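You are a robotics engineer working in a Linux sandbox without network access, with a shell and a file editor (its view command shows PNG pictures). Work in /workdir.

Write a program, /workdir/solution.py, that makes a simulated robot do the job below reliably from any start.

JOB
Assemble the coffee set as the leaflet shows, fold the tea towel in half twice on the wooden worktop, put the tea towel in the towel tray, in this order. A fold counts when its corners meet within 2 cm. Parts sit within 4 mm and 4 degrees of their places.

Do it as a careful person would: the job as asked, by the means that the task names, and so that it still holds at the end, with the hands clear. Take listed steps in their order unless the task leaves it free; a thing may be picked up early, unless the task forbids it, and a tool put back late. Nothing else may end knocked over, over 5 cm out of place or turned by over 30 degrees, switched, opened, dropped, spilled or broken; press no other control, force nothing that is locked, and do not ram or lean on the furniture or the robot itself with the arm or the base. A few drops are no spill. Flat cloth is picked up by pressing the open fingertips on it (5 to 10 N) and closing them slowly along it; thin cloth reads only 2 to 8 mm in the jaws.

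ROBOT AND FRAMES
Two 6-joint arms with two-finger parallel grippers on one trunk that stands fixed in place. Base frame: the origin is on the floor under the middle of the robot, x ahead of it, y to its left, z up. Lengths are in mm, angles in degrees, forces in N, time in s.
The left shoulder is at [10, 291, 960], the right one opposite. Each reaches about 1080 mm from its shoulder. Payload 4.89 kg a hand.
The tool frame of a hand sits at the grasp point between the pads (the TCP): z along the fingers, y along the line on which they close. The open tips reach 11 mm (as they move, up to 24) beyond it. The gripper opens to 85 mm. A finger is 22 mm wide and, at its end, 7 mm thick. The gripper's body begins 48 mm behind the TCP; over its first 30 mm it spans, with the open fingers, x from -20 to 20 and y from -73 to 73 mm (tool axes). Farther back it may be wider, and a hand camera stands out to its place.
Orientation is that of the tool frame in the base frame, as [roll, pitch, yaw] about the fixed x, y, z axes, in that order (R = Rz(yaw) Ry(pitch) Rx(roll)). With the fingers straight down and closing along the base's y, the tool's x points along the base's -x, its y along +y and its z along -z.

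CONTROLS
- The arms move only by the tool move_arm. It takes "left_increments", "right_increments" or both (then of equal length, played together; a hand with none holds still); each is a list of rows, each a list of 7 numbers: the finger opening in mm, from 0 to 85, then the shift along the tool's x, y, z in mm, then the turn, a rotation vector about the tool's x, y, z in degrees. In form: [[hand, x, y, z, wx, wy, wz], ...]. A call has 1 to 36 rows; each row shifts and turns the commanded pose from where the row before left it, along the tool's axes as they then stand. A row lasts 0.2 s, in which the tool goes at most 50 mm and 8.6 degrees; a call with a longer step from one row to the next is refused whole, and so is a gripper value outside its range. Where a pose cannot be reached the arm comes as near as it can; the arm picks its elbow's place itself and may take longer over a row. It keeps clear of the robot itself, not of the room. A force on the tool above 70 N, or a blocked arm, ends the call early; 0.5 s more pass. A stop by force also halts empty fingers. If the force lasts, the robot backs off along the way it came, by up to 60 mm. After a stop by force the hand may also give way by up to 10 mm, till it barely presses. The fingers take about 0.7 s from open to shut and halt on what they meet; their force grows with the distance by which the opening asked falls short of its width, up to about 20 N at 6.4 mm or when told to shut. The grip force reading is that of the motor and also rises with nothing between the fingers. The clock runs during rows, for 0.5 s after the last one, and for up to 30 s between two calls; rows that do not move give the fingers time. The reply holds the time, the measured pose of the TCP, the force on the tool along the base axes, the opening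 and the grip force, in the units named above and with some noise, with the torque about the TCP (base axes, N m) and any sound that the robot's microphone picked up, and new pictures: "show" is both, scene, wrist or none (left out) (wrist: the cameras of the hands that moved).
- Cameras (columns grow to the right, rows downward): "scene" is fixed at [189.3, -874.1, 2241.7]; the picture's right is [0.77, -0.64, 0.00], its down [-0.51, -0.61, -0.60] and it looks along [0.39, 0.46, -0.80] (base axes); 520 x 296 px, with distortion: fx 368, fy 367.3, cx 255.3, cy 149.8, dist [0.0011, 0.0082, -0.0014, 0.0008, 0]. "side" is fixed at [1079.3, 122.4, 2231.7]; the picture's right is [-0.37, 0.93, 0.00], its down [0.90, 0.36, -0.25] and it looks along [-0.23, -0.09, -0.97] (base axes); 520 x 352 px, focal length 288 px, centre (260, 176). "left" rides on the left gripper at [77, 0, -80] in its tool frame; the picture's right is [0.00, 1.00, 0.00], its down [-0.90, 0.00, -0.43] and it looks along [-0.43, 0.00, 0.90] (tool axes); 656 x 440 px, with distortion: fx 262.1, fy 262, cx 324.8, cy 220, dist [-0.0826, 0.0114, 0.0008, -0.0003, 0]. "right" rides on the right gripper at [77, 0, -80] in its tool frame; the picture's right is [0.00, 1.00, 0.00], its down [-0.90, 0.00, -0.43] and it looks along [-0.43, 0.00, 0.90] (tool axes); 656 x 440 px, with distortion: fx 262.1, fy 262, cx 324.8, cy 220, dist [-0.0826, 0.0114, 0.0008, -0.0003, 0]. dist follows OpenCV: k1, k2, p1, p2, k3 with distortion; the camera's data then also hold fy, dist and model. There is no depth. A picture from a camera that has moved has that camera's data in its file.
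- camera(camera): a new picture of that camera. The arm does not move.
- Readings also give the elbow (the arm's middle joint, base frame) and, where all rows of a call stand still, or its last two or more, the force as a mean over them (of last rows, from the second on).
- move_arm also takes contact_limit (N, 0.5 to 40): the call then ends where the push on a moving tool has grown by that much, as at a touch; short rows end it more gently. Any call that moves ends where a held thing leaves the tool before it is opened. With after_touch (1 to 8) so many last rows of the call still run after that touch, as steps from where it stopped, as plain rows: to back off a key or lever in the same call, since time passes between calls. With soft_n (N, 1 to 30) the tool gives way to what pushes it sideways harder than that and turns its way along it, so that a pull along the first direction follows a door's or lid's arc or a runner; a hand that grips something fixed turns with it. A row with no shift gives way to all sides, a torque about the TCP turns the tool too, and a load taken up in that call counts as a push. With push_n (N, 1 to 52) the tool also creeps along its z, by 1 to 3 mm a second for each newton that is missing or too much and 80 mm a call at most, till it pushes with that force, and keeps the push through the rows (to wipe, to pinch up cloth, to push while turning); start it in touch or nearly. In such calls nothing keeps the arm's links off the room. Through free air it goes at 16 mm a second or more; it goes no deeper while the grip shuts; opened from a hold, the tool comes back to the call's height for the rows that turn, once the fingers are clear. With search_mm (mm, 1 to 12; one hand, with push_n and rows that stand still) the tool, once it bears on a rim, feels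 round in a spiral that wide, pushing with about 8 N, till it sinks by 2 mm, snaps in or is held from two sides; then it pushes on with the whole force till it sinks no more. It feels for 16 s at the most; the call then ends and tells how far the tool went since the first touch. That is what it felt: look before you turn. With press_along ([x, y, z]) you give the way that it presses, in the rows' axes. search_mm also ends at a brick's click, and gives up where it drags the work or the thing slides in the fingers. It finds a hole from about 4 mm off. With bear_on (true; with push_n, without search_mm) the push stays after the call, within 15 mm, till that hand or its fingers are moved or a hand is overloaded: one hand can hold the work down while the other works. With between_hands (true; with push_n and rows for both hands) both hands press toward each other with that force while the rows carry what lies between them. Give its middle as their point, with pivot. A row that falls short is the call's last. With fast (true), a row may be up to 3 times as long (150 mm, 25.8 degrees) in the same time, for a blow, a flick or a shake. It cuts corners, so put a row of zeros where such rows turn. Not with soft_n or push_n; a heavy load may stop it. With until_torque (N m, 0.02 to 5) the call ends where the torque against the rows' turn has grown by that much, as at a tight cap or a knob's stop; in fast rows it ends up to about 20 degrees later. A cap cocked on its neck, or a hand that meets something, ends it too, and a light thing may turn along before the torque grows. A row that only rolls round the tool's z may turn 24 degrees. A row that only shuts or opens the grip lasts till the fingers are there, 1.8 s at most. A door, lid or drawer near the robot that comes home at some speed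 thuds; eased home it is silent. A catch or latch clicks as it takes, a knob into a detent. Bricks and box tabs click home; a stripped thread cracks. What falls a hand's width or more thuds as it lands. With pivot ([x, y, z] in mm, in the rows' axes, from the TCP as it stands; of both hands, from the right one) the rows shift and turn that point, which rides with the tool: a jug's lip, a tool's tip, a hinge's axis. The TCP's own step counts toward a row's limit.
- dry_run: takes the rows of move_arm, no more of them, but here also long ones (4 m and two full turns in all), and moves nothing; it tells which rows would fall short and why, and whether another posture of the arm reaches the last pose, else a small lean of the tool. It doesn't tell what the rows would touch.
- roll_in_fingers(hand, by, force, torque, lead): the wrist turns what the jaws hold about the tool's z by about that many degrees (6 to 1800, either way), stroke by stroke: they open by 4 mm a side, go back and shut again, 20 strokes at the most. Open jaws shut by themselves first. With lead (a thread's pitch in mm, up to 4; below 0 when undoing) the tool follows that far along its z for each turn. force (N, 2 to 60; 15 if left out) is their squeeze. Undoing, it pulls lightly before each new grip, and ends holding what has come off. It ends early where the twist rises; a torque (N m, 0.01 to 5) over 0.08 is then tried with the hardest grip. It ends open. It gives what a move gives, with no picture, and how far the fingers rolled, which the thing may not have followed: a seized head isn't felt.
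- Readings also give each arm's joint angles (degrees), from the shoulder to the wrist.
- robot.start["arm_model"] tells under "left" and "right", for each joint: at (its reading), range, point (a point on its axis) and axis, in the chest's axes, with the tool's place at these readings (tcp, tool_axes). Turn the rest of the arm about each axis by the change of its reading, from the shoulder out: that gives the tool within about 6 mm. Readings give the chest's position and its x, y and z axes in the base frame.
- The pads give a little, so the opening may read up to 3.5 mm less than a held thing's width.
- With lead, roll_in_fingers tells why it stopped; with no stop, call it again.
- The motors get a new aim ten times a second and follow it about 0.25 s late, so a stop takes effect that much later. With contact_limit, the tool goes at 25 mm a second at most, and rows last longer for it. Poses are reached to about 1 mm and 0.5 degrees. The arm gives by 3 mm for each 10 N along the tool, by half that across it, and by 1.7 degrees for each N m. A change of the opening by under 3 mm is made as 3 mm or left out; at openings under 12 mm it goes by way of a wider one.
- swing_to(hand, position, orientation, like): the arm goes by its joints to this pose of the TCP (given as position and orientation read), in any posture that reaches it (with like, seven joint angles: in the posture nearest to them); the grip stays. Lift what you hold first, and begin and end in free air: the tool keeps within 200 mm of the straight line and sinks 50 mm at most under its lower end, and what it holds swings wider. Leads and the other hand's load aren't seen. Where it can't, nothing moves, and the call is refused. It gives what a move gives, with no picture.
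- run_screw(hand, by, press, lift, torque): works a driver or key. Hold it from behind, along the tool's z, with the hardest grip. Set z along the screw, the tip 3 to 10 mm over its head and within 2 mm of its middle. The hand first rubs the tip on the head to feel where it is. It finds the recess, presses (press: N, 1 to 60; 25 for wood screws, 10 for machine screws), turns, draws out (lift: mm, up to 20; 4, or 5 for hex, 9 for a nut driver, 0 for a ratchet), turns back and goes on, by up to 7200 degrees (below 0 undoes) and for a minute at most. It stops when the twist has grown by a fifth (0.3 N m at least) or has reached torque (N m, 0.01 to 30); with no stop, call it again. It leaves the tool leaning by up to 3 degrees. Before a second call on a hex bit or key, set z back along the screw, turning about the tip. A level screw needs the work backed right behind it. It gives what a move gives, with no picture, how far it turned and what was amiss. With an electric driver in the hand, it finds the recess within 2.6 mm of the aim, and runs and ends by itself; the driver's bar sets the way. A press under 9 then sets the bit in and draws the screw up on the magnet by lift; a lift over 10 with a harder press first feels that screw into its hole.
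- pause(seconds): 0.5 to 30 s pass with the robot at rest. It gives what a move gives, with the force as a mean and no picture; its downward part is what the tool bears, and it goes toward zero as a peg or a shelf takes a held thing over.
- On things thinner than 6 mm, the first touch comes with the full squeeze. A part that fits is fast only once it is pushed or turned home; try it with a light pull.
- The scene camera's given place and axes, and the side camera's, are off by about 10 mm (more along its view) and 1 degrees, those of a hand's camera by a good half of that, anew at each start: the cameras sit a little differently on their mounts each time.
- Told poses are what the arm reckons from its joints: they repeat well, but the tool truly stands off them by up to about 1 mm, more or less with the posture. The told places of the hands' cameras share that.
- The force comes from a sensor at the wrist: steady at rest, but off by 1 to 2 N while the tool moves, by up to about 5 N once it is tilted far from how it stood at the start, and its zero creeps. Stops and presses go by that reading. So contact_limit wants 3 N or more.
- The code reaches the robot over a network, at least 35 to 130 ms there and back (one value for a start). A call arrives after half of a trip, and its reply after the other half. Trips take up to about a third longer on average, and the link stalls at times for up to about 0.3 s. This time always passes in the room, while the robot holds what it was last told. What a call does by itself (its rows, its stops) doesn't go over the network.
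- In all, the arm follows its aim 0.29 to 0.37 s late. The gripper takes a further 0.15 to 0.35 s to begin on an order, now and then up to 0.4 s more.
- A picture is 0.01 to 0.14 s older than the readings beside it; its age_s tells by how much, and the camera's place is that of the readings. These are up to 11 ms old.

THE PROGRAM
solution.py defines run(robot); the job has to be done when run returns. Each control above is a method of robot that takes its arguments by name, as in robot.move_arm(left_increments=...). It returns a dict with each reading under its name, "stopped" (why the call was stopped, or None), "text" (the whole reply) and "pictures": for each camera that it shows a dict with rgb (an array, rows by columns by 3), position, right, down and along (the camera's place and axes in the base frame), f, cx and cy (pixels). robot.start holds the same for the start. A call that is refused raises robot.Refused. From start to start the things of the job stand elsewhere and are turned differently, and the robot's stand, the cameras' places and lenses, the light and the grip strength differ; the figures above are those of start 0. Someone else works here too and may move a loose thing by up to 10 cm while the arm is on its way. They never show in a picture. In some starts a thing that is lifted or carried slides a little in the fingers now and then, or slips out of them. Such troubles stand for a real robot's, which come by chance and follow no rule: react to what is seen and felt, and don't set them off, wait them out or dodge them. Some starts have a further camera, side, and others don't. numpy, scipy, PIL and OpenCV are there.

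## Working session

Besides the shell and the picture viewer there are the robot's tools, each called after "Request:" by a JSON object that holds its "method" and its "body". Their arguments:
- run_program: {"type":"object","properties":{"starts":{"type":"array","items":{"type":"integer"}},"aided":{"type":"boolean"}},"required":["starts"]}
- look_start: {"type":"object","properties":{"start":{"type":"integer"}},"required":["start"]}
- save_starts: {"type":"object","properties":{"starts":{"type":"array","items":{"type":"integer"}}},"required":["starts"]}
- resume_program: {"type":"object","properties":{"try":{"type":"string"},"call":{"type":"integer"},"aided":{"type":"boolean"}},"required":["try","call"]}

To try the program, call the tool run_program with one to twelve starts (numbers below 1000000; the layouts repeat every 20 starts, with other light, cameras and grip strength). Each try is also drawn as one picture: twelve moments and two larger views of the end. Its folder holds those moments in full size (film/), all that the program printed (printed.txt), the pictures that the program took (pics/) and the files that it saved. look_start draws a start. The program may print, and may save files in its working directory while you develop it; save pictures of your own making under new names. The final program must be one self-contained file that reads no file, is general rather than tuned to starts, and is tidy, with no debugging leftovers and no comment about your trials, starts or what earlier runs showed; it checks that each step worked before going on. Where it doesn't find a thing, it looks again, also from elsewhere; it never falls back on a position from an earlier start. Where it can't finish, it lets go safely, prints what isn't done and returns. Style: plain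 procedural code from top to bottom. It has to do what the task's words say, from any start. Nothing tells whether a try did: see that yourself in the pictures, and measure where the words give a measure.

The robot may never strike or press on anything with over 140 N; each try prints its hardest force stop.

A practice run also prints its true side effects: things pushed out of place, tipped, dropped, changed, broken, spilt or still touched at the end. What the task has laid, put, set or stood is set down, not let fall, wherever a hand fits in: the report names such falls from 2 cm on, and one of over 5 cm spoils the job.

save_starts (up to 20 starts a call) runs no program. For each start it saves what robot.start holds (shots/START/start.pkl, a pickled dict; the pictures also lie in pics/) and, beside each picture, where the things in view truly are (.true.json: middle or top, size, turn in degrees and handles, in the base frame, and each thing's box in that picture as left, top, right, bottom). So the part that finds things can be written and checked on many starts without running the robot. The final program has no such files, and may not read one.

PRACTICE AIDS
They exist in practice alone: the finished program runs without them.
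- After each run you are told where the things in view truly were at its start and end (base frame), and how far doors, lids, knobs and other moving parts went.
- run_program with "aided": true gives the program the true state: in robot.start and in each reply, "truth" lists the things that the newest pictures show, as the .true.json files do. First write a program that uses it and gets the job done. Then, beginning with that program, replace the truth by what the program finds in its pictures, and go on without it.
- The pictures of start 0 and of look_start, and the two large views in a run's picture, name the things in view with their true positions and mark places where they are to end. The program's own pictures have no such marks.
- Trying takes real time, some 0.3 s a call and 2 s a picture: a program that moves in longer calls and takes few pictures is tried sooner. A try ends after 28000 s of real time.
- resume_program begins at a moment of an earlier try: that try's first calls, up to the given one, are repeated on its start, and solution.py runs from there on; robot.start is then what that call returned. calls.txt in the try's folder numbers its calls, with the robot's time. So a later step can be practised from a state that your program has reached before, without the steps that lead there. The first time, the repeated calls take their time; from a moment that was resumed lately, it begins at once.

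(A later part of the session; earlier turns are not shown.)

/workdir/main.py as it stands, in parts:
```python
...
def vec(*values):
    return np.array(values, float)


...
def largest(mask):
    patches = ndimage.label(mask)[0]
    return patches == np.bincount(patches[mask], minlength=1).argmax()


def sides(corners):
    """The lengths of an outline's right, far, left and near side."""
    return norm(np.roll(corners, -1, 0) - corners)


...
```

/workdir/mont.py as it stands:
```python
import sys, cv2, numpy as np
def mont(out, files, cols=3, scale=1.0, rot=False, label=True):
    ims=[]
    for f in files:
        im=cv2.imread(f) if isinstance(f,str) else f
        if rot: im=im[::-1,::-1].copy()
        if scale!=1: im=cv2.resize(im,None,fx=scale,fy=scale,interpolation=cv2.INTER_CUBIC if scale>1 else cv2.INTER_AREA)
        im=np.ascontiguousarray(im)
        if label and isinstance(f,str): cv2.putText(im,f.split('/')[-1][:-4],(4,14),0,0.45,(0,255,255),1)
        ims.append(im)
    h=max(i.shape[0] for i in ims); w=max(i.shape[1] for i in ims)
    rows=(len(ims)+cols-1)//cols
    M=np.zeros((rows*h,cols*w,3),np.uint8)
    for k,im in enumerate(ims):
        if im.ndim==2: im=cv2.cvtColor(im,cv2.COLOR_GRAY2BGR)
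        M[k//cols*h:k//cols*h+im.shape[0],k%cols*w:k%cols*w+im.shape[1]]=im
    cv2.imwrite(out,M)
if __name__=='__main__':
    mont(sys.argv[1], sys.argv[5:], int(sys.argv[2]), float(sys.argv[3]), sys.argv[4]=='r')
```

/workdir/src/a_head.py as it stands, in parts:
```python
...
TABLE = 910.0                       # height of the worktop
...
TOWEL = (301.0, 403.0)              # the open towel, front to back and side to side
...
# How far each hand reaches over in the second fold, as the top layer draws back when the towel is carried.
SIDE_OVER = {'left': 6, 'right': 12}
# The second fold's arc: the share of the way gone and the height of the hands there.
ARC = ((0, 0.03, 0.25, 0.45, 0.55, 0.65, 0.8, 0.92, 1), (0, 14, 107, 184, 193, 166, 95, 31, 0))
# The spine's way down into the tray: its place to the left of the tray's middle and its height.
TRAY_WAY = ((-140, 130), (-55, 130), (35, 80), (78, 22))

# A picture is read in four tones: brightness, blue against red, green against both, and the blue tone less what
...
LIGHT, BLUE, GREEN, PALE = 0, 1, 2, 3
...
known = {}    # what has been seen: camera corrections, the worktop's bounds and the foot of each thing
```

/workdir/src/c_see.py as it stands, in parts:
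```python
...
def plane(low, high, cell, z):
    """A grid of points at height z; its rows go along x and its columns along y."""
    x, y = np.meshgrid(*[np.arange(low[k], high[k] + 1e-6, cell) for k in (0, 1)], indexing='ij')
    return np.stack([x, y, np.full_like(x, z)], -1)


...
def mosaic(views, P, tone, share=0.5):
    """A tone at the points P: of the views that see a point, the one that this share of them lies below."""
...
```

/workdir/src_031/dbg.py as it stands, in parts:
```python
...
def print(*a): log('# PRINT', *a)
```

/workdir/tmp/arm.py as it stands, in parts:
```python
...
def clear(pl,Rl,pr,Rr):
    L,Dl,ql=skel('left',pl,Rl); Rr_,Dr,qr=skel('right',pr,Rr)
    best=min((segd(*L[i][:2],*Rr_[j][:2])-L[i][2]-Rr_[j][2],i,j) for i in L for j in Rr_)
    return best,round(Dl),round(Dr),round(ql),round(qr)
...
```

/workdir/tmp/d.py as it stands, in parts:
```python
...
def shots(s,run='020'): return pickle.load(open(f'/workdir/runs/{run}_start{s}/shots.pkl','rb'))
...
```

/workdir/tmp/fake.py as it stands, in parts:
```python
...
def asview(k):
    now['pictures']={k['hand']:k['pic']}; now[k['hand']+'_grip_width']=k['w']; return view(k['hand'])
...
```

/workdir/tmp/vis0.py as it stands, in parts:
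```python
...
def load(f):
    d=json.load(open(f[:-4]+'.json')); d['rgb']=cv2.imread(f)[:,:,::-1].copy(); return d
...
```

```bash
cd /workdir && cat src/dbg.py src/dbg2.py; echo ------; cat tmp/t26.py; echo ------; cat tmp/t25.py; echo -----; cat tmp/tab.py; ls runs | tail -30
```

```text
# ======== debugging wrapper (not part of the final program)
import builtins, os, pickle, re, time, traceback
np.set_printoptions(precision=1, suppress=True, linewidth=220)
TRUE = {}; SHOTS = []; TAG = ['']
def log(*a):
    with open('log.txt', 'a') as f: builtins.print('%6.1f' % now.get('t', 0), *a, file=f)
def start_no():
    m = re.search(r'start(\d+)', os.getcwd()); return int(m.group(1)) if m else -1
def absorb():
    for t in now.get('truth') or []: TRUE[t['name']] = t
def short(x):
    if isinstance(x, dict): return 'D'
    if isinstance(x, (list, tuple)): return '[' + ','.join(short(k) for k in x[:6]) + ']'
    if isinstance(x, np.ndarray): return (str(x) if x.shape != (4, 3) else ' '.join('(%d,%d)' % tuple(k[:2]) for k in x)) if x.size <= 12 else 'A'
    if isinstance(x, (float, np.floating)): return '%.2f' % x
    return str(x)
def traced(name, args=2, after=None):
    f = globals()[name]
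    def g(*a, **k):
        TAG.append(name + ' ' + ' '.join(x for x in a if isinstance(x, str))); t = time.process_time()
        try: r = f(*a, **k)
        finally: TAG.pop()
        log('#', name, *[short(x) for x in a[:args]], '->', short(r), 'cpu %.1f' % (time.process_time()-t), after(*a) if after else '')
        return r
    globals()[name] = g
_play = play
def play(paths, grips=None, **o):
    r = _play(paths, grips, **o); absorb()
    if (not r or 'contact_limit' in o) and not TAG[-1].startswith('touch'): log('  play', TAG[-1], r, now['stopped'], *[(h, str(pose(h)), 'to', str(paths[h][-1]), 'F', now[h+'_force'], 'w', width(h)) for h in paths])
    return r
_view = view
def view(hand):
    v = _view(hand)
    SHOTS.append(dict(tag=TAG[-1], hand=hand, pic=dict(now['pictures'][hand]), pose=pose(hand), truth=dict(TRUE), w=width(hand), t=now['t']))
    return v
def err(name):
    if name not in TRUE or name not in known: return ''
    t = TRUE[name]; return 'err %s z%s tilt %s' % (known[name][:2]-t['centre'][:2], t['foot_top_z'], t['tilt'])
def inhand(name, *a):
    if name not in TRUE: return ''
    p = pose('right'); t = TRUE[name]
    return 'in hand %s held %s tilt %s w %s' % ((vec(*t['centre'])-(0, 0, PARTS[name]['height']/2)-p[:3])@axes(p), a[3], t['tilt'], width('right'))
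def off(views, name):
    s = 'seen %s ' % (known[name]-seat_of(name))
    if name in TRUE:
        b = TRUE['serving board']; c = vec(*b['centre'])+heading(b['yaw'])*(45.5 if name == 'milk pot' else -33.5)
        s += 'true %s z%s tilt %s' % ((TRUE[name]['centre']-c)[:2], TRUE[name]['foot_top_z'], TRUE[name]['tilt'])
    return s
traced('calibrate', 0, lambda *a: (str(known['left']), str(known['right'])))
traced('find_front_edge', 0, lambda *a: TRUE.get('wooden worktop', {}).get('top'))
traced('find_leaflet', 0, lambda *a: TRUE.get('coffee set leaflet', {}).get('centre'))
traced('find_board', 0); traced('find_part', 2, lambda v, n: err(n)); traced('look_again', 1); traced('survey', 0)
traced('plan_grip'); traced('pick', 1, lambda n, l: (err(n), width('right'))); traced('set_down', 1, inhand)
traced('touch_down', 0); traced('board_in_place', 1); traced('is_seated', 2, off); traced('put', 1)
_run = run
def run(robot):
    try: _run(robot)
    except Exception: log('# crash', traceback.format_exc())
    log('# over')
    pickle.dump(dict(shots=SHOTS, known=known), open('shots.pkl', 'wb'))
def print(*a): log('# PRINT', *a)


def tow(*a):
    if 'tea towel' not in TRUE: return ''
    t = TRUE['tea towel']; c = np.array(t['own_corners']); E = TRUE['wooden worktop']['top'][0]-315 if 0 else known['edge']
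    d = {f'{a}{b}': np.linalg.norm((c[a]-c[b])[:2]) for a, b in [(0,1),(3,2),(0,3),(1,2),(0,2),(1,3)]}
    f = lambda a, b: '(%+d,%+d,%d)' % (*(c[a]-c[b])[:2], c[a][2]-910)
    if d['01'] > 200 and d['03'] > 300: return 'TRUE ' + ' '.join('(%d,%d,%d)' % tuple(k-(0, 0, 910)) for k in c)
    if d['03'] > 300: rel = 'c1%s c3(%d,%d,%d) c2-c3%s' % (f(1,0), c[3][0]-E, c[3][1], c[3][2]-910, f(2,3))
    else: rel = ' '.join('c%d%s' % (k, f(k,0)) for k in (1, 2, 3))
    return 'TRUE c0(%d,%d,%d) ' % (c[0][0]-E, c[0][1], c[0][2]-910) + rel + ' top %d MAX %.0f' % (t['top_z']-910, max(d.values()) if d['03'] < 300 else max(d['01'], d['32']))
def peek(tag, hand='left'):
    now.update({k: v for k, v in now['robot'].camera(camera='scene').items() if k == 'truth'}); absorb(); log('# peek', tag, tow())
for _n in ('see_towel', 'see_stack'): traced(_n, 0, tow)
traced('take_hems', 0, lambda *a: width('right'))
_stay = stay
def stay(hands, grips, **o):
    r = _stay(hands, grips, **o)
    if TAG[-1].startswith('take_hems') and width('right') > 4: log('# thick', width('right'))
    return r
traced('pinch', 2, lambda h, *a: [width(k) for k in h])
for _n in ('fold_sideways', 'carry', 'is_in_tray'): traced(_n, 0)
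traced('see_tray', 0, lambda: (str(known['tray']), '%.1f' % known['tray turn'], TRUE.get('towel tray', {}).get('centre'), TRUE.get('towel tray', {}).get('yaw')))
------
from fake import *
import sys
ims=[]
for no,shots in runs(sys.argv[1]):
    if no!=int(sys.argv[2]): continue
    S=[k for k in shots if k['tag'].startswith('see_stack')][4:]
    for i in range(0,len(S),2):
        V=[asview(k) for k in S[i:i+2]]; c=np.array(S[i]['truth']['tea towel']['centre'],float)
        P=plane(c-190,c+190,1,TABLE+8)
        light, blue, green = (np.nan_to_num(mosaic(V, P, tone, 0)) for tone in (LIGHT, PALE, GREEN))
        pale = (blue > 0.19) & (green < 0.12) & ((light > -0.15) | (P[..., 0] > known['edge'] + 4))
        f=lambda a: cv2.cvtColor(np.uint8(np.clip(a,0,255)),cv2.COLOR_GRAY2BGR)
        for a in [sample(v['rgb'],project(v,P))[...,::-1] for v in V]+[f(pale*255+(green<-0.09)*120),f(green*600+100)]: ims.append(cv2.resize(a[::-1,::-1].copy(),None,fx=.8,fy=.8))
        print(no, outline(V,c-190,c+190,TABLE+8)[:,:2].round().tolist())
mont('m.png',ims,4)
------
# benchmark of the outline on saved pictures, also with more exposure
from fake import *
import sys, fake
from multiprocessing import Pool
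def outline2(views, low, high, z, k):
    for v in views:
        if len(v['tones'])==3: v['tones'].append(None)
        v['tones'][3]=v['tones'][BLUE]-k*np.clip((v['rgb'][...,0].astype(np.float32)-244)/8,0,1); v.pop('wood',None)
    P = plane(low, high, 1, z)
    light, blue, green = (np.nan_to_num(mosaic(views, P, tone, 0)) for tone in (LIGHT, 3, GREEN))
    pale = (blue > 0.19) & (green < 0.12) & ((light > -0.15) | (P[..., 0] > known['edge'] + 4))
    mask = ndimage.binary_closing(np.pad(pale | (green < -0.09), 9, 'edge'), np.ones((9, 1)))
    points = P[largest(ndimage.binary_opening(mask, np.ones((5, 5)))[9:-9, 9:-9])]
    corners = []
    for way in ((-1, -1, 0), (1, -1, 0), (1, 1, 0), (-1, 1, 0)):
        tip = points[(points @ way).argmax()]
        dx, dy, _ = ((tip - points) * way).T
        depths = [((across < 19.5) & (np.abs(along - 17.5) < 10)).sum() / 20 for across, along in ((dx, dy), (dy, dx))]
        corners.append(tip + way * (vec(*depths, 0) - 19.5))
    return np.array(corners)
KS=(0,)
def one(f):
    d=pickle.load(open(f,'rb')); known.clear(); known.update(d['known'])
    S=[k for k in d['shots'] if k['tag'].startswith('see_towel')]
    if len(S)<4 or 'tea towel' not in S[2]['truth']: return None
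    c=np.array(S[2]['truth']['tea towel']['own_corners'],float); y=c[:,1].mean()
    if abs(c[1,0]-known['edge']-271)>15: return None
    res=[]; red=[]
    for g in (0,1):
        V=[]
        for j,k in enumerate(S[2:4]):
            k=dict(k); k['pic']=dict(k['pic']); v=asview(k); w=wood(v); r=np.exp(w[0]-w[1]*0.48-w[2]/3)-6
            if g: k['pic']['rgb']=np.uint8(np.clip(k['pic']['rgb']*(255/r if j else 1),0,255)); v=asview(k)
            else: red.append(r)
            V.append(v)
        for kk in KS:
            try: e=outline(V,(known['edge']-45,y-330),(known['leaflet']-10,y+330),TABLE+2); res.append(np.abs(e[1:3,:2]-c[1:3,:2]).max()+100*(np.abs(sides(e)[1::2]-403).max()>22))
            except Exception as x: res.append(999)
    return f.split('/')[3],red,res
if __name__=='__main__':
    F=sorted(f for r in ('030','031','035','036','037','038','039','040') for f in glob.glob(f'/workdir/runs/{r}_start*/shots.pkl'))
    with Pool(6) as p: R=[r for r in p.map(one,F) if r]
    red=np.array([r[1] for r in R]); E=np.array([r[2] for r in R])
    print(len(R),'wood red percentiles',np.percentile(red,(0,10,50,90,97,100)))
    print('median',np.median(E,0)); print('>5',(E>5).sum(0)); print('>100',(E>100).sum(0))
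    for r in R:
        if max(r[2][:1])>5: print(r[0],np.array(r[1]),np.array(r[2]))
-----
import re,glob,sys,pickle,numpy as np
np.set_printoptions(precision=1,suppress=True,linewidth=200)
rows=[]
for run in sys.argv[1:]:
  for f in sorted(glob.glob(f'runs/{run}_start*/log.txt')):
    L=open(f).read(); no=int(re.search(r'start(\d+)',f).group(1))
    edge=float(re.search(r'find_front_edge -> ([\d.]+)',L).group(1))
    tw=re.findall(r'see_towel -> (.*?) cpu.*TRUE (.*)',L)
    num=lambda s:[int(x) for x in re.findall(r'(?<![c\d])[-+]?\d+',re.sub(r'c\d(-c\d)?','',s))]
    if len(tw)<3: continue
    seen=np.array(num(tw[-2][0])).reshape(4,2); t=np.array(num(tw[-2][1]))[:12].reshape(4,3)
    f1=num(tw[-1][1])
    w=re.findall(r'pinch \[left\] (?:30|24|22) -> \w+ cpu \S+ \[([\d.]+)',L); h=re.findall(r'take_hems -> \w+ cpu \S+ ([\d.]+)',L)
    st=[num(s) for s in re.findall(r'see_stack -> .*TRUE (.*)',L)]
    if not st: continue
    g=lambda s:' '.join('(%+3d,%+3d)'%(s[k],s[k+1]) for k in (3,6,9))+' M%2d'%s[-1]
    print(run,no,'E%d'%edge,'sk%+d/%+d'%(seen[1,0]-seen[2,0],t[1,0]-t[2,0]),'f1 c0x%+d c3x%+d c23x%+d'%(f1[0],f1[6],f1[9]),'w',w[-1],h[-1],'dc0(%+d,%+d)'%(st[0][0]-f1[0],st[0][1]-f1[1]),'|',g(st[0]),'|',g(st[-1]) if len(st)>2 else '')
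    rows.append([st[0][k] for k in (3,4,6,7,9,10)]+([st[-1][k] for k in (3,4,6,7,9,10)] if len(st)>2 else [np.nan]*6))
r=np.array(rows); print(np.nanmean(r,0)); print(np.nanstd(r,0))
039_start752
039_start761
039_start763
039_start765
039_start768
039_start771
039_start773
039_start777
039_start779
040_start780
040_start782
040_start786
040_start800
040_start802
040_start806
040_start820
040_start822
040_start826
041_start840
041_start842
041_start846
041_start860
041_start862
041_start866
041_start880
041_start882
041_start886
041_start900
041_start902
041_start906
```

```bash
cd /workdir/tmp && cat fake.py; cat > t27.py <<'EOF'
# benchmark of the green limit on see_stack (tray) and see_towel pictures
from fake import *
import sys
from multiprocessing import Pool
def outl(views, low, high, z, G):
    P = plane(low, high, 1, z)
    light, blue, green = (np.nan_to_num(mosaic(views, P, tone, 0)) for tone in (LIGHT, PALE, GREEN))
    out=[]
    for g in G:
        pale = (blue > 0.19) & (green < g) & ((light > -0.15) | (P[..., 0] > known['edge'] + 4))
        mask = ndimage.binary_closing(np.pad(pale | (green < -0.09), 9, 'edge'), np.ones((9, 1)))
        points = P[largest(ndimage.binary_opening(mask, np.ones((5, 5)))[9:-9, 9:-9])]
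        corners = []
        for way in ((-1, -1, 0), (1, -1, 0), (1, 1, 0), (-1, 1, 0)):
            tip = points[(points @ way).argmax()]
            dx, dy, _ = ((tip - points) * way).T
            depths = [((across < 19.5) & (np.abs(along - 17.5) < 10)).sum() / 20 for across, along in ((dx, dy), (dy, dx))]
            corners.append(tip + way * (vec(*depths, 0) - 19.5))
        out.append(np.array(corners))
    return out
G=(0.03,0.045,0.06,0.075,0.09,0.12)
def one(f):
    d=pickle.load(open(f,'rb')); known.clear(); known.update(d['known'])
    S=[k for k in d['shots'] if k['tag'].startswith('see_stack')]
    if len(S)<6 or 'tea towel' not in S[4]['truth']: return None
    res=[]
    for i in (0,2,4):
        V=[asview(k) for k in S[i:i+2]]; c=np.array(S[i]['truth']['tea towel']['centre'],float)
        O=outl(V,c-190,c+190,TABLE+8,G)
        res.append([np.abs(sides(o)-np.tile(TOWEL,2)/2+5).max() for o in O])
    S=[k for k in d['shots'] if k['tag'].startswith('see_towel')]
    for i in (0,2,4):
        V=[asview(k) for k in S[i:i+2]]; c=np.array(S[i]['truth']['tea towel']['centre'],float); y=c[1]
        O=outl(V,(known['edge']-45,y-330),(known['leaflet']-10,y+330),TABLE+2,G)
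        res.append([np.abs(o-O[-1]).max() for o in O])
    return f.split('/')[3],np.array(res)
if __name__=='__main__':
    F=sorted(f for r in ('038','039','040','041') for f in glob.glob(f'/workdir/runs/{r}_start*/shots.pkl'))
    with Pool(6) as p: R=[r for r in p.map(one,F) if r]
    A=np.array([r[1] for r in R]); print(len(R))
    np.set_printoptions(precision=1,suppress=True,linewidth=200)
    print('median\n',np.median(A,0)); print('max\n',A.max(0))
    for n,a in R:
        if a[:3,2:].max()>25 or a[3:,2:].max()>2: print(n); print(a)
EOF
python3 t27.py
```

```text
# offline check of the planners with the saved survey pictures
import sys,pickle,time; sys.path.insert(0,'/workdir')
import numpy as np, main as M
from main import *
np.set_printoptions(precision=1,suppress=True,linewidth=200)
def setpose(h,p):
    R=axes(p); now[h+'_position']=p[:3]-TIP*R[:,2]; now[h+'_orientation']=Rotation.from_matrix(R).as_euler('xyz',degrees=True)
def asview(k):
    now['pictures']={k['hand']:k['pic']}; now[k['hand']+'_grip_width']=k['w']; return view(k['hand'])
import glob
def runs(no): 
    for f in sorted(glob.glob(f'/workdir/runs/{no}_start*/shots.pkl')):
        d=pickle.load(open(f,'rb')); known.clear(); known.update(d['known']); yield int(f.split('start')[1].split('/')[0]), d['shots']
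sys.path.insert(0,'/workdir')
from mont import mont
32
median
 [[16.4 16.4 16.4 16.4 16.4 16.4]
 [17.7 17.7 17.7 17.7 17.7 17.7]
 [17.3 18.  18.6 19.  20.  29.1]
 [ 0.   0.   0.   0.   0.   0. ]
 [ 0.   0.   0.   0.   0.   0. ]
 [ 0.   0.   0.   0.   0.   0. ]]
max
 [[19.  19.  19.  19.  19.  19. ]
 [19.2 19.2 19.2 19.2 19.2 19.2]
 [23.1 23.7 24.7 24.6 25.5 41.3]
 [ 0.   0.   0.   0.   0.   0. ]
 [ 0.   0.   0.   0.   0.   0. ]
 [ 0.   0.   0.   0.   0.   0. ]]
039_start744
[[16.6 16.6 16.6 16.6 16.6 16.6]
 [18.2 18.2 18.2 18.2 18.2 18.2]
 [23.1 23.7 24.7 24.6 24.6 31.2]
 [ 0.   0.   0.   0.   0.   0. ]
 [ 0.   0.   0.   0.   0.   0. ]
 [ 0.   0.   0.   0.   0.   0. ]]
039_start750
[[17.7 17.7 17.7 17.7 17.7 17.7]
 [17.7 17.7 17.7 17.7 17.7 17.7]
 [18.1 18.1 19.1 19.3 19.8 32.5]
 [ 0.   0.   0.   0.   0.   0. ]
 [ 0.   0.   0.   0.   0.   0. ]
 [ 0.   0.   0.   0.   0.   0. ]]
039_start752
[[16.2 16.2 16.2 16.2 16.2 16.2]
 [17.6 17.6 17.6 17.6 17.6 17.6]
 [18.8 19.5 20.6 21.  21.1 32.5]
 [ 0.   0.   0.   0.   0.   0. ]
 [ 0.   0.   0.   0.   0.   0. ]
 [ 0.   0.   0.   0.   0.   0. ]]
039_start763
[[17.3 17.3 17.3 17.3 17.3 17.3]
 [18.5 18.5 18.5 18.5 18.5 18.5]
 [18.4 19.4 19.6 19.6 19.8 30. ]
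 [ 0.   0.   0.   0.   0.   0. ]
 [ 0.   0.   0.   0.   0.   0. ]
 [ 0.   0.   0.   0.   0.   0. ]]
039_start765
[[16.6 16.6 16.6 16.6 16.6 16.6]
 [17.6 17.6 17.6 17.6 17.6 17.6]
 [14.2 14.9 15.5 15.9 15.9 35.3]
 [ 0.   0.   0.   0.   0.   0. ]
 [ 0.   0.   0.   0.   0.   0. ]
 [ 0.   0.   0.   0.   0.   0. ]]
039_start768
[[17.8 17.8 17.8 17.8 17.8 17.8]
 [18.1 18.1 18.1 18.1 18.1 18.1]
 [19.5 20.1 20.5 21.  21.6 28.5]
 [ 0.   0.   0.   0.   0.   0. ]
 [ 0.   0.   0.   0.   0.   0. ]
 [ 0.   0.   0.   0.   0.   0. ]]
039_start773
[[16.8 16.8 16.8 16.8 16.8 16.8]
 [17.1 17.1 17.1 17.1 17.1 17.1]
 [18.2 18.8 18.9 19.8 19.9 29.3]
 [ 0.   0.   0.   0.   0.   0. ]
 [ 0.   0.   0.   0.   0.   0. ]
 [ 0.   0.   0.   0.   0.   0. ]]
040_start782
[[17.2 17.2 17.2 17.2 17.2 17.2]
 [18.6 18.6 18.6 18.6 18.6 18.6]
 [17.3 17.8 18.1 18.9 24.2 31.7]
 [ 0.   0.   0.   0.   0.   0. ]
 [ 0.   0.   0.   0.   0.   0. ]
 [ 0.   0.   0.   0.   0.   0. ]]
040_start786
[[17.5 17.5 17.5 17.5 17.5 17.5]
 [18.  18.  18.  18.  18.  18. ]
 [18.  19.2 19.9 20.1 20.8 27.6]
 [ 0.   0.   0.   0.   0.   0. ]
 [ 0.   0.   0.   0.   0.   0. ]
 [ 0.   0.   0.   0.   0.   0. ]]
040_start800
[[16.1 16.1 16.1 16.1 16.1 16.1]
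 [17.6 17.6 17.6 17.6 17.6 17.6]
 [16.3 17.1 17.6 18.2 18.4 32.6]
 [ 0.   0.   0.   0.   0.   0. ]
 [ 0.   0.   0.   0.   0.   0. ]
 [ 0.   0.   0.   0.   0.   0. ]]
040_start802
[[15.5 15.5 15.5 15.5 15.5 15.5]
 [17.6 17.6 17.6 17.6 17.6 17.6]
 [16.6 17.2 18.  18.2 22.3 28.4]
 [ 0.   0.   0.   0.   0.   0. ]
 [ 0.   0.   0.   0.   0.   0. ]
 [ 0.   0.   0.   0.   0.   0. ]]
040_start806
[[17.  17.  17.  17.  17.  17. ]
 [18.1 18.1 18.1 18.1 18.1 18.1]
 [17.4 18.5 19.  19.4 20.2 33.6]
 [ 0.   0.   0.   0.   0.   0. ]
 [ 0.   0.   0.   0.   0.   0. ]
 [ 0.   0.   0.   0.   0.   0. ]]
040_start820
[[16.3 16.3 16.3 16.3 16.3 16.3]
 [17.1 17.1 17.1 17.1 17.1 17.1]
 [17.3 18.2 18.6 19.  19.2 37.9]
 [ 0.   0.   0.   0.   0.   0. ]
 [ 0.   0.   0.   0.   0.   0. ]
 [ 0.   0.   0.   0.   0.   0. ]]
040_start822
[[15.7 15.7 15.7 15.7 15.7 15.7]
 [17.1 17.1 17.1 17.1 17.1 17.1]
 [16.9 17.6 18.1 21.8 25.5 32.5]
 [ 0.   0.   0.   0.   0.   0. ]
 [ 0.   0.   0.   0.   0.   0. ]
 [ 0.   0.   0.   0.   0.   0. ]]
040_start826
[[16.2 16.2 16.2 16.2 16.2 16.2]
 [17.3 17.3 17.3 17.3 17.3 17.3]
 [16.8 17.3 17.7 18.2 18.9 29. ]
 [ 0.   0.   0.   0.   0.   0. ]
 [ 0.   0.   0.   0.   0.   0. ]
 [ 0.   0.   0.   0.   0.   0. ]]
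041_start842
[[10.3 10.3 10.3 10.3 10.3 10.3]
 [18.1 18.1 18.1 18.1 18.1 18.1]
 [16.8 18.  18.6 18.9 23.2 41.3]
 [ 0.   0.   0.   0.   0.   0. ]
 [ 0.   0.   0.   0.   0.   0. ]
 [ 0.   0.   0.   0.   0.   0. ]]
041_start862
[[17.  17.  17.  17.  17.  17. ]
 [18.  18.  18.  18.  18.  18. ]
 [16.7 17.5 18.  18.6 20.2 30.1]
 [ 0.   0.   0.   0.   0.   0. ]
 [ 0.   0.   0.   0.   0.   0. ]
 [ 0.   0.   0.   0.   0.   0. ]]
041_start866
[[17.1 17.1 17.1 17.1 17.1 17.1]
 [18.7 18.7 18.7 18.7 18.7 18.7]
 [18.  18.8 19.2 20.  21.1 26.7]
 [ 0.   0.   0.   0.   0.   0. ]
 [ 0.   0.   0.   0.   0.   0. ]
 [ 0.   0.   0.   0.   0.   0. ]]
041_start882
[[13.9 13.9 13.9 13.9 13.9 13.9]
 [17.6 17.6 17.6 17.6 17.6 17.6]
 [14.5 15.4 15.6 16.2 16.5 39.5]
 [ 0.   0.   0.   0.   0.   0. ]
 [ 0.   0.   0.   0.   0.   0. ]
 [ 0.   0.   0.   0.   0.   0. ]]
041_start886
[[15.5 15.5 15.5 15.5 15.5 15.5]
 [17.8 17.8 17.8 17.8 17.8 17.8]
 [17.6 18.  18.6 19.  19.6 30.3]
 [ 0.   0.   0.   0.   0.   0. ]
 [ 0.   0.   0.   0.   0.   0. ]
 [ 0.   0.   0.   0.   0.   0. ]]
041_start902
[[16.1 16.1 16.1 16.1 16.1 16.1]
 [17.5 17.5 17.5 17.5 17.5 17.5]
 [15.  15.3 15.4 15.9 24.8 27.9]
 [ 0.   0.   0.   0.   0.   0. ]
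 [ 0.   0.   0.   0.   0.   0. ]
 [ 0.   0.   0.   0.   0.   0. ]]
041_start906
[[16.2 16.2 16.2 16.2 16.2 16.2]
 [18.1 18.1 18.1 18.1 18.1 18.1]
 [18.2 18.7 19.1 19.5 20.7 29.3]
 [ 0.   0.   0.   0.   0.   0. ]
 [ 0.   0.   0.   0.   0.   0. ]
 [ 0.   0.   0.   0.   0.   0. ]]
```

```bash
cd /workdir && ./mk.sh && cd tmp && python3 t25.py && cd .. && sed -i 's/(blue > 0.19) & (green < 0.12)/(blue > 0.19) \& (green < 0.06)/' src/e_towel.py && python3 - <<'EOF'
p='/workdir/src/a_head.py'; s=open(p).read()
s=s.replace("SIDE_OVER = {'left': 6, 'right': 12}\n# The second","SIDE_OVER = {'left': 6, 'right': 12}\n\n# The second").replace("31, 0))\n# The spine's","31, 0))\n\n# The spine's")
open(p,'w').write(s)
EOF
./mk.sh && grep -n "green < 0" main.py && cd tmp && python3 t25.py; cd ..; python3 tmp/tab.py 040 041
```

```text
986 main.py
93 wood red percentiles [117.1 141.2 166.7 202.4 210.3 248.2]
median [1.9 2.4]
>5 [0 1]
>100 [0 1]
988 main.py
692:    pale = (blue > 0.19) & (green < 0.06) & ((light > -0.15) | (P[..., 0] > known['edge'] + 4))
93 wood red percentiles [117.1 141.2 166.7 202.4 210.3 248.2]
median [1.9 2.4]
>5 [0 0]
>100 [0 0]
040 780 E574 sk+4/+3 f1 c0x-13 c3x-15 c23x-5 w 7.9 2.5 dc0(+3,+4) | ( -4, +2) ( -5,-18) ( -4,-12) M20 | ( +7, +6) ( +4, -9) ( +4, +6) M15
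040 782 E574 sk+0/+2 f1 c0x-12 c3x-13 c23x-3 w 8.0 2.4 dc0(+1,-1) | ( -5, +5) ( -4, -4) ( -1, +2) M 9 | ( -3, +7) ( -1, +2) ( +1,+14) M14
040 786 E574 sk+1/+2 f1 c0x-12 c3x-12 c23x-2 w 8.0 6.4 dc0(+0,+0) | ( -4, +3) ( -2, -9) ( +1, -2) M12 | ( -3, +6) ( +2, -1) ( +4,+10) M11
040 800 E574 sk+1/+1 f1 c0x-13 c3x-13 c23x-5 w 4.0 2.4 dc0(+3,-7) | ( +0, +2) ( -7, +5) ( +1, +2) M 9 | ( +3, +4) ( -5, +3) ( +1, +7) M 8
040 802 E574 sk+1/+2 f1 c0x-13 c3x-14 c23x-7 w 7.9 2.4 dc0(+1,+6) | ( -5, +3) ( -5,-13) ( -6, -4) M16 | ( +4, +5) ( +5, -4) ( +5,+10) M14
040 806 E575 sk+0/+1 f1 c0x-13 c3x-15 c23x-2 w 7.2 2.4 dc0(+2,-4) | ( -3, +5) ( -6, -6) ( -1, -2) M11 | ( +2, +3) ( +6, -2) (+11,+10) M15
040 820 E575 sk+1/+3 f1 c0x-12 c3x-14 c23x-1 w 2.3 2.3 dc0(+0,-1) | ( -1, +3) ( -8, +1) ( -6, +5) M 8 | ( +4, +6) ( -3, +2) ( -8,+13) M15
040 822 E574 sk+1/+0 f1 c0x-14 c3x-11 c23x-6 w 2.4 2.4 dc0(+3,-3) | ( -2, +1) ( -5, -1) ( +1, +3) M 7 | ( +5, +2) ( +3, +1) ( +0,+18) M18
040 826 E574 sk+3/+4 f1 c0x-11 c3x-14 c23x-7 w 2.3 2.3 dc0(+0,-5) | ( -3, +4) ( -8, +2) ( -3, +3) M 8 | ( +6, +4) ( +0, +3) ( -2,+18) M18
041 840 E575 sk+3/+3 f1 c0x-13 c3x-15 c23x-5 w 2.4 2.4 dc0(+2,-4) | ( -1, +3) ( -5, -1) ( +1, +1) M 6 | ( +2, +2) ( +0, +0) ( -1,+12) M12
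041 842 E574 sk+1/+1 f1 c0x-13 c3x-12 c23x-5 w 3.1 2.4 dc0(+3,-8) | ( +0, +4) ( -5, +4) ( +1, +5) M 6 | ( +8, +2) ( +4, +3) ( +1,+18) M18
041 846 E574 sk+1/+2 f1 c0x-13 c3x-13 c23x-6 w 2.4 2.4 dc0(+4,-6) | ( -1, +4) ( -7, +2) ( -2, +5) M 7 | ( +4, +6) ( -3, +5) ( -4,+19) M19
041 860 E575 sk+5/+4 f1 c0x-14 c3x-15 c23x-5 w 2.4 2.4 dc0(+3,-4) | ( -3, +1) ( -6, -1) ( +0, +1) M 6 | ( +4, +5) ( +0, +3) ( +0,+11) M11
041 862 E574 sk-1/+0 f1 c0x-13 c3x-13 c23x-3 w 3.2 2.4 dc0(+3,+7) | ( -4, +3) ( -9, -6) ( -5,-11) M14 | ( +3, +4) (+10, -9) ( +2, +5) M16
041 866 E574 sk+1/+2 f1 c0x-12 c3x-14 c23x-3 w 2.4 2.4 dc0(+2,+1) | ( -3, +4) (-11, -4) (-11, +1) M12 | ( +5, +5) ( +0, +3) ( +0,+14) M14
041 880 E574 sk+4/+5 f1 c0x-13 c3x-12 c23x-7 w 2.5 2.5 dc0(+6,-5) | ( -3, +2) ( -7,-10) ( -3, -3) M13 | ( +2, +1) ( +3, -2) ( +8,+12) M15
041 882 E575 sk+1/+1 f1 c0x-14 c3x-13 c23x-2 w 2.4 2.4 dc0(+5,-4) | ( -1, +5) ( -5, -5) ( -3, +0) M11 | 
041 886 E576 sk+3/+3 f1 c0x-15 c3x-13 c23x-3 w 2.0 2.4 dc0(+2,-2) | ( +0, +3) ( -1, -2) ( +5, +0) M 6 | ( +5, +3) ( +6, +2) ( +3,+16) M16
041 900 E574 sk+2/+2 f1 c0x-12 c3x-13 c23x-5 w 2.3 2.3 dc0(+2,+6) | ( -4, +3) ( -8,-11) ( -4,-10) M15 | ( -2,+10) ( -3,-11) ( -5, -1) M21
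041 902 E574 sk+2/+3 f1 c0x-11 c3x-15 c23x-1 w 2.3 6.8 dc0(+1,+1) | ( -4, +5) ( -7, -3) ( -2, -1) M 9 | ( +0, +4) ( +4, +1) ( +6,+10) M12
041 906 E574 sk+3/+3 f1 c0x-12 c3x-14 c23x-7 w 2.1 2.3 dc0(+3,-5) | ( -5, +4) ( -4, -6) ( -7, -2) M10 | ( +7, +5) ( +6, +0) ( +5,+13) M14
[-2.7  3.3 -6.  -4.1 -2.3 -0.9  3.1  4.5  1.9 -0.5  1.6 11.8]
[1.7 1.2 2.2 5.7 3.5 4.8 3.1 2.  3.8 4.4 4.4 4.9]
```

```bash
cd /workdir && grep -h "see_stack" runs/041_start*/log.txt | sed 's/.*TRUE//' | awk 'NR%1==0' | head -60; ls runs/041_start846; cat runs/041_start846/calls.txt | tail -22
```

```text
 c0(-11,-119,-7) c1(-1,+3,7) c2(-5,-1,7) c3(+1,+1,13) top 20 MAX 6
 c0(61,-119,1) c1(+4,+2,12) c2(-1,-2,14) c3(+5,+1,17) top 19 MAX 7
 c0(146,358,5) c1(+2,+2,15) c2(+0,+0,17) c3(-1,+12,22) top 23 MAX 12
 c0(-10,-170,-8) c1(+0,+4,6) c2(-5,+4,7) c3(+1,+5,12) top 20 MAX 6
 c0(59,-170,1) c1(+6,+3,12) c2(+1,+3,14) c3(+6,+5,17) top 20 MAX 8
 c0(137,287,5) c1(+8,+2,17) c2(+4,+3,19) c3(+1,+18,22) top 26 MAX 18
 c0(-9,-119,-5) c1(-1,+4,7) c2(-7,+2,7) c3(-2,+5,13) top 18 MAX 7
 c0(66,-120,1) c1(+3,+4,11) c2(-5,+2,12) c3(+1,+6,17) top 18 MAX 8
 c0(95,345,5) c1(+4,+6,17) c2(-3,+5,18) c3(-4,+19,23) top 23 MAX 19
 c0(-11,-118,-13) c1(-3,+1,2) c2(-6,-1,3) c3(+0,+1,10) top 21 MAX 6
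 c0(53,-118,1) c1(+5,+1,12) c2(+3,-1,14) c3(+8,+2,17) top 21 MAX 8
 c0(145,359,5) c1(+4,+5,16) c2(+0,+3,18) c3(+0,+11,23) top 23 MAX 11
 c0(-10,-154,-14) c1(-4,+3,0) c2(-9,-6,-3) c3(-5,-11,5) top 22 MAX 14
 c0(54,-154,1) c1(+4,+3,12) c2(-2,-6,5) c3(+3,-11,12) top 22 MAX 14
 c0(134,288,5) c1(+3,+4,15) c2(+10,-9,25) c3(+2,+5,21) top 25 MAX 16
 c0(-10,-111,-10) c1(-3,+4,3) c2(-11,-4,0) c3(-11,+1,8) top 18 MAX 12
 c0(60,-112,1) c1(+3,+4,11) c2(-7,-3,11) c3(-4,+2,19) top 19 MAX 12
 c0(89,357,5) c1(+5,+5,17) c2(+0,+3,19) c3(+0,+14,23) top 24 MAX 14
 c0(-7,-117,-5) c1(-3,+2,7) c2(-7,-10,5) c3(-3,-3,11) top 27 MAX 13
 c0(63,-117,1) c1(+0,+3,11) c2(-5,-10,10) c3(+0,-2,15) top 27 MAX 14
 c0(139,362,5) c1(+2,+1,15) c2(+3,-2,16) c3(+8,+12,19) top 32 MAX 15
 c0(-9,-167,-5) c1(-1,+5,7) c2(-5,-5,6) c3(-3,+0,13) top 20 MAX 11
 c0(65,-168,1) c1(+2,+4,11) c2(-2,-5,10) c3(+1,+0,18) top 20 MAX 10
 c0(-13,-115,-9) c1(+0,+3,6) c2(-1,-2,7) c3(+5,+0,12) top 19 MAX 6
 c0(53,-115,1) c1(+6,+2,12) c2(+5,-3,13) c3(+10,+0,16) top 19 MAX 10
 c0(82,354,5) c1(+5,+3,16) c2(+6,+2,18) c3(+3,+16,20) top 25 MAX 16
 c0(-10,-106,-9) c1(-4,+3,3) c2(-8,-11,-1) c3(-4,-10,6) top 19 MAX 15
 c0(56,-106,1) c1(+1,+3,10) c2(-4,-13,7) c3(+1,-10,14) top 18 MAX 17
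 c0(157,363,5) c1(-2,+10,11) c2(-3,-11,5) c3(-5,-1,16) top 28 MAX 21
 c0(-10,-162,-8) c1(-4,+5,4) c2(-7,-3,3) c3(-2,-1,10) top 20 MAX 9
 c0(58,-163,1) c1(+2,+6,12) c2(-2,-3,14) c3(+3,+0,17) top 20 MAX 10
 c0(137,297,5) c1(+0,+4,16) c2(+4,+1,15) c3(+6,+10,18) top 27 MAX 12
 c0(-9,-116,-11) c1(-5,+4,1) c2(-4,-6,-4) c3(-7,-2,7) top 19 MAX 10
 c0(59,-116,1) c1(+3,+5,12) c2(+1,-6,7) c3(+1,-2,17) top 19 MAX 11
 c0(83,351,5) c1(+7,+5,17) c2(+6,+0,18) c3(+5,+13,22) top 25 MAX 14
calls.txt
film
film.png
log.txt
pics
printed.txt
shots.pkl
solution.py
33 120.6 s move_arm
34 124.3 s move_arm
35 126.2 s move_arm
36 128.6 s move_arm
37 130.1 s move_arm
38 131.5 s move_arm
39 134.8 s move_arm
40 136.5 s move_arm
41 140.3 s move_arm
42 143.6 s move_arm
43 145.3 s move_arm
44 147.7 s move_arm
45 150.6 s move_arm
46 152.1 s move_arm
47 154.8 s move_arm
48 162.7 s move_arm
49 165.5 s move_arm
50 166.6 s move_arm
51 168.7 s move_arm
52 170.2 s move_arm
53 171.9 s move_arm
54 174.3 s move_arm
```

```bash
cd /workdir && for r in $(ls runs | cut -c1-3 | sort -u); do d=$(ls -d runs/${r}_* | head -1); n=$(ls -d runs/${r}_* | wc -l); echo "== $r ($n) $(basename $d): $(grep -n 'TRAY_WAY *=' $d/solution.py | head -3 | cut -c1-150 | tr '\n' ' ') $(grep -h 'spine\[1\]' $d/solution.py | head -2 | tr -s ' ' | cut -c1-110| tr '\n' ' ')"; done
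```

```text
== 002 (1) 002_start0:  
== 003 (1) 003_start15:  
== 004 (4) 004_start15:  
== 005 (8) 005_start115:  
== 006 (8) 006_start115:  
== 007 (8) 007_start106:  
== 008 (12) 008_start106:  
== 009 (12) 009_start106:  
== 010 (10) 010_start106:  
== 011 (10) 011_start100:  
== 012 (8) 012_start112:  
== 013 (8) 013_start102:  
== 014 (6) 014_start106:  
== 015 (6) 015_start106:  
== 016 (8) 016_start106:  
== 017 (12) 017_start106:  
== 018 (1) 018_start26:  
== 019 (12) 019_start115:  
== 020 (12) 020_start20:  
== 021 (12) 021_start40:  
== 022 (12) 022_start0:   p = vec(spine[0], spine[1] - SPINE_IN, TABLE + 1, 0, 0, 0) 
== 023 (4) 023_start0:   p = vec(spine[0], spine[1] - SPINE_IN, TABLE + 1, 0, 0, 0) 
== 024 (8) 024_start0:   p = vec(spine[0], spine[1] - SPINE_IN, TABLE + 1, 0, 0, 0) 
== 025 (9) 025_start0:   p = vec(spine[0], spine[1] - SPINE_IN, TABLE + 1, 0, 0, 0) 
== 026 (9) 026_start0:  
== 027 (12) 027_start0:   p = vec(spine[0], spine[1] - SPINE_DEPTH / 2 + 7, TABLE + 1, 0, 0, 0) 
== 028 (10) 028_start241:   p = vec(spine[0], spine[1] - SPINE_DEPTH / 2 + 7, TABLE + 1, 0, 0, 0) 
== 029 (10) 029_start265:   p = vec(spine[0], spine[1] - SPINE_DEPTH / 2 + 7, TABLE + 1, 0, 0, 0) 
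== 030 (12) 030_start320:   p = vec(spine[0], spine[1] - SPINE_DEPTH / 2 + 7, TABLE + 1, 0, 0, 0) 
== 031 (12) 031_start400:   p = vec(spine[0], spine[1] - SPINE_DEPTH / 2 + 7, TABLE + 1, 0, 0, 0) 
== 032 (10) 032_start1000:   p = vec(spine[0], spine[1] - SPINE_DEPTH / 2 + 7, TABLE + 1, 0, 0, 0) 
== 033 (1) 033_start1001:   p = vec(spine[0], spine[1] - SPINE_DEPTH / 2 + 7, TABLE + 1, 0, 0, 0) 
== 034 (1) 034_start1001:   p = vec(spine[0], spine[1] - SPINE_DEPTH / 2 + 7, TABLE + 1, 0, 0, 0) 
== 035 (12) 035_start501: 45:TRAY_WAY = ((-140, 130), (-55, 130), (35, 80), (78, 22))   p = vec(spine[0], spine[1] - 5, TABLE + 1, 0, 0, 0) 
== 036 (12) 036_start540: 46:TRAY_WAY = ((-140, 130), (-55, 130), (35, 80), (78, 22))   p = vec(spine[0], spine[1] - 5, TABLE + 1, 0, 0, 0) 
== 037 (12) 037_start640: 47:TRAY_WAY = ((-140, 130), (-55, 130), (35, 80), (78, 22))   p = vec(spine[0], spine[1] - 5, TABLE + 1, 0, 0, 0) 
== 038 (12) 038_start741: 46:TRAY_WAY = ((-140, 130), (-55, 130), (35, 80), (78, 22))   p = vec(spine[0], spine[1] - 5, TABLE + 1, 0, 0, 0) 
== 039 (12) 039_start744: 46:TRAY_WAY = ((-140, 130), (-55, 130), (35, 80), (78, 22))   p = vec(spine[0], spine[1] - 5, TABLE + 1, 0, 0, 0) 
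== 040 (9) 040_start780: 46:TRAY_WAY = ((-140, 130), (-55, 130), (35, 80), (78, 22))   p = vec(spine[0], spine[1] - 5, TABLE + 1, 0, 0, 0) 
== 041 (12) 041_start840: 47:TRAY_WAY = ((-140, 130), (-55, 130), (35, 80), (78, 22))   p = vec(spine[0], spine[1] - 5, TABLE + 1, 0, 0, 0) 
```

```bash
cd /workdir && ls -t tmp | head -60; ls
```

```text
t27.py
m.png
t26.py
t25.py
tab.py
var.py
t24.py
t23.py
t22.py
t21.py
t20.py
t31.py
t30.py
probe.py
t14.py
t19.py
t18.py
t17.py
lay.png
t16.py
t15.py
i06.png
i05.png
i04.png
i03.png
i02.png
i01.png
i00.png
t13.py
t12.py
a.png
t11.py
t10.py
fake.py
t9.py
t8.py
t7.py
t6.py
t5.py
t4.py
t3.py
b.png
t2.py
d.py
mounts.pkl
t1.py
hullview.py
vis0.py
arm3.py
arm2.py
arm.py
lay2.py
lay.py
c.png
m_right1.png
m_right0.png
m_left1.png
m_left0.png
m_side1.png
m_side0.png
asm1.py
body.py
cl.sh
crop.py
fl.sh
lib0.py
lib1.py
main.py
mk.sh
mont.py
pics
runs
shots
show.sh
solution.py
src
src_027
src_031
start0
tmp
vis1.py
```

```bash
cd /workdir && for r in 022 023 024 025 026 027 028; do d=$(ls -d runs/${r}_* | head -1); echo "== $r $(basename $d)"; grep -n -A24 'def lay_in_tray\|def put_in_tray\|def carry_to_tray' $d/solution.py | grep -v '"""' | grep -i 'down\|lean\|pinch\|way\|path' | cut -c1-190; tail -8 $d/solution.py | grep -v "^traced\|^for _n" | cut -c1-220; done
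```

```text
== 022 022_start0
818-    way = [(0.7 * x + 0.3 * lane, y, CARRY, swerve), (lane, y + 90, CARRY, swerve), (lane, max(y + 140, -130), CARRY, turn),
820-    way = [posed(middle + a * heading(turn) + b * heading(turn + 90) + (0, 0, z), 0, spin) for a, b, z, spin in way]
821-    move({'left': [shifted(start, z=30)] + way}, step=14)
833-    require(fold_sideways(corners, skew + SKEW), 'no grip')
836-    require(pinch_spine(corners), 'no grip')

def assemble(): pass
V = start_no()//20 % 3
if V == 1: DEEPER = (14, 12, 12)
if V == 2:
    def before_tray(corners):
        require(pinch_spine(corners), 'no grip')
        return slide_in(corners, known['edge']+130)
== 023 023_start0
824-    way = [(0.7 * x + 0.3 * lane, y, CARRY, swerve), (lane, y + 90, CARRY, swerve), (lane, max(y + 140, -130), CARRY, turn),
826-    way = [posed(middle + a * heading(turn) + b * heading(turn + 90) + (0, 0, z), 0, spin) for a, b, z, spin in way]
827-    move({'left': [shifted(start, z=30)] + way}, step=14)
842-    require(fold_sideways(corners, skew + SKEW), 'no grip')

def assemble(): pass
V = start_no()//20 % 3
if V == 1: DEEPER = (14, 12, 12)
if V == 2:
    def before_tray(corners):
        require(pinch_spine(corners), 'no grip')
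        return slide_in(corners, known['edge']+130)
== 024 024_start0
824-    way = [(0.7 * x + 0.3 * lane, y, CARRY, swerve), (lane, y + 90, CARRY, swerve), (lane, max(y + 140, -130), CARRY, turn),
826-    way = [posed(middle + a * heading(turn) + b * heading(turn + 90) + (0, 0, z), 0, spin) for a, b, z, spin in way]
827-    move({'left': [shifted(start, z=30)] + way}, step=14)
842-    require(fold_sideways(corners, skew + SKEW), 'no grip')
            if move({h: shifted(g[h], -30, 0, 70) for h in HANDS}, step=15): break
        w2 = {h: width(h) for h in HANDS}
        for _ in range(3):
            if move({h: shifted(g[h], -15, 0, 10) for h in HANDS}, step=15): break
        stay(HANDS, [24]); move({h: shifted(pose(h), z=50) for h in HANDS}, show='scene', rest=1); c2 = tc()
        for h in HANDS: log('# X', k, h, *P[h], w[h], w2[h], 'z0', far[h][2]-910)
        c = c2; log('# st', *['(%d,%d,%d)' % tuple(q-(0, 0, 910)) for q in c])
_pinch = pinch
== 025 025_start0
831-    way = [(0.7 * x + 0.3 * lane, y, CARRY, swerve), (lane, y + 90, CARRY, swerve), (lane, max(y + 140, -130), CARRY, turn),
833-    way = [posed(middle + a * heading(turn) + b * heading(turn + 90) + (0, 0, z), 0, spin) for a, b, z, spin in way]
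834-    move({'left': [shifted(start, z=30)] + way}, step=14)
849-    require(fold_sideways(corners, skew + SKEW), 'no grip')

def assemble(): pass
V = start_no()//20 % 3
if V == 1: DEEPER = (14, 12, 12)
if V == 2:
    def before_tray(corners):
        require(pinch_spine(corners), 'no grip')
        return slide_in(corners, known['edge']+130)
== 026 026_start0
832-    down = [np.r_[aside + x * heading(turn) + (0, 0, z), 50 * heading(turn)[:2], 90 + turn]
834-    if not move({'left': up + down}, step=14):

def assemble(): pass
V = start_no()//20 % 3
if V == 0: DRAGS = False; HEM_AT = 60
if V == 2: HEM_AT = 70
== 027 027_start0
828-    if not pinch(['left'], SPINE_DEPTH + 14, anchor=(0, -1, 0)):
833-    down = [posed(middle + lane * heading(turn) + y * heading(turn + 90) + (0, 0, z), 0, turn) for y, z in DOWN_WAY]
834-    if not move({'left': up + down}, step=14):

def assemble(): pass
V = start_no()//20 % 4
if V in (1, 2):
    UP = [(-15, 30), (-60, 90), (-120, 160), (-140, 228)]; DOWN_WAY = [(-90, 228), (-85, 190), (-55, 150), (22, 75), (94, 22)]
if V in (2, 3): SPINE_DEPTH = 20; DOWN_WAY[-1] = (102, 22)
if start_no() % 20 == 2: OVERHANG = 32
== 028 028_start241
897-    if pinch(['left'], SPINE_DEPTH + 14, anchor=(0, -1, 0)):
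900-        down = [posed(lies + y * heading(turn + 90) + (0, 0, z), 0, turn) for y, z in DOWN_WAY]
901-        if not move({'left': [shifted(start, z=30), shifted(start, z=130)] + down}, step=14):
914-def put_towel_away(middle):
    return 'TRUE c0(%d,%d,%d) ' % (c[0][0]-E, c[0][1], c[0][2]-910) + rel + ' top %d MAX %.0f' % (t['top_z']-910, max(d.values()) if d['03'] < 300 else max(d['01'], d['32']))
def peek(tag, hand='left'):
    now.update({k: v for k, v in now['robot'].camera(camera='scene').items() if k == 'truth'}); absorb(); log('# peek', tag, tow())
```

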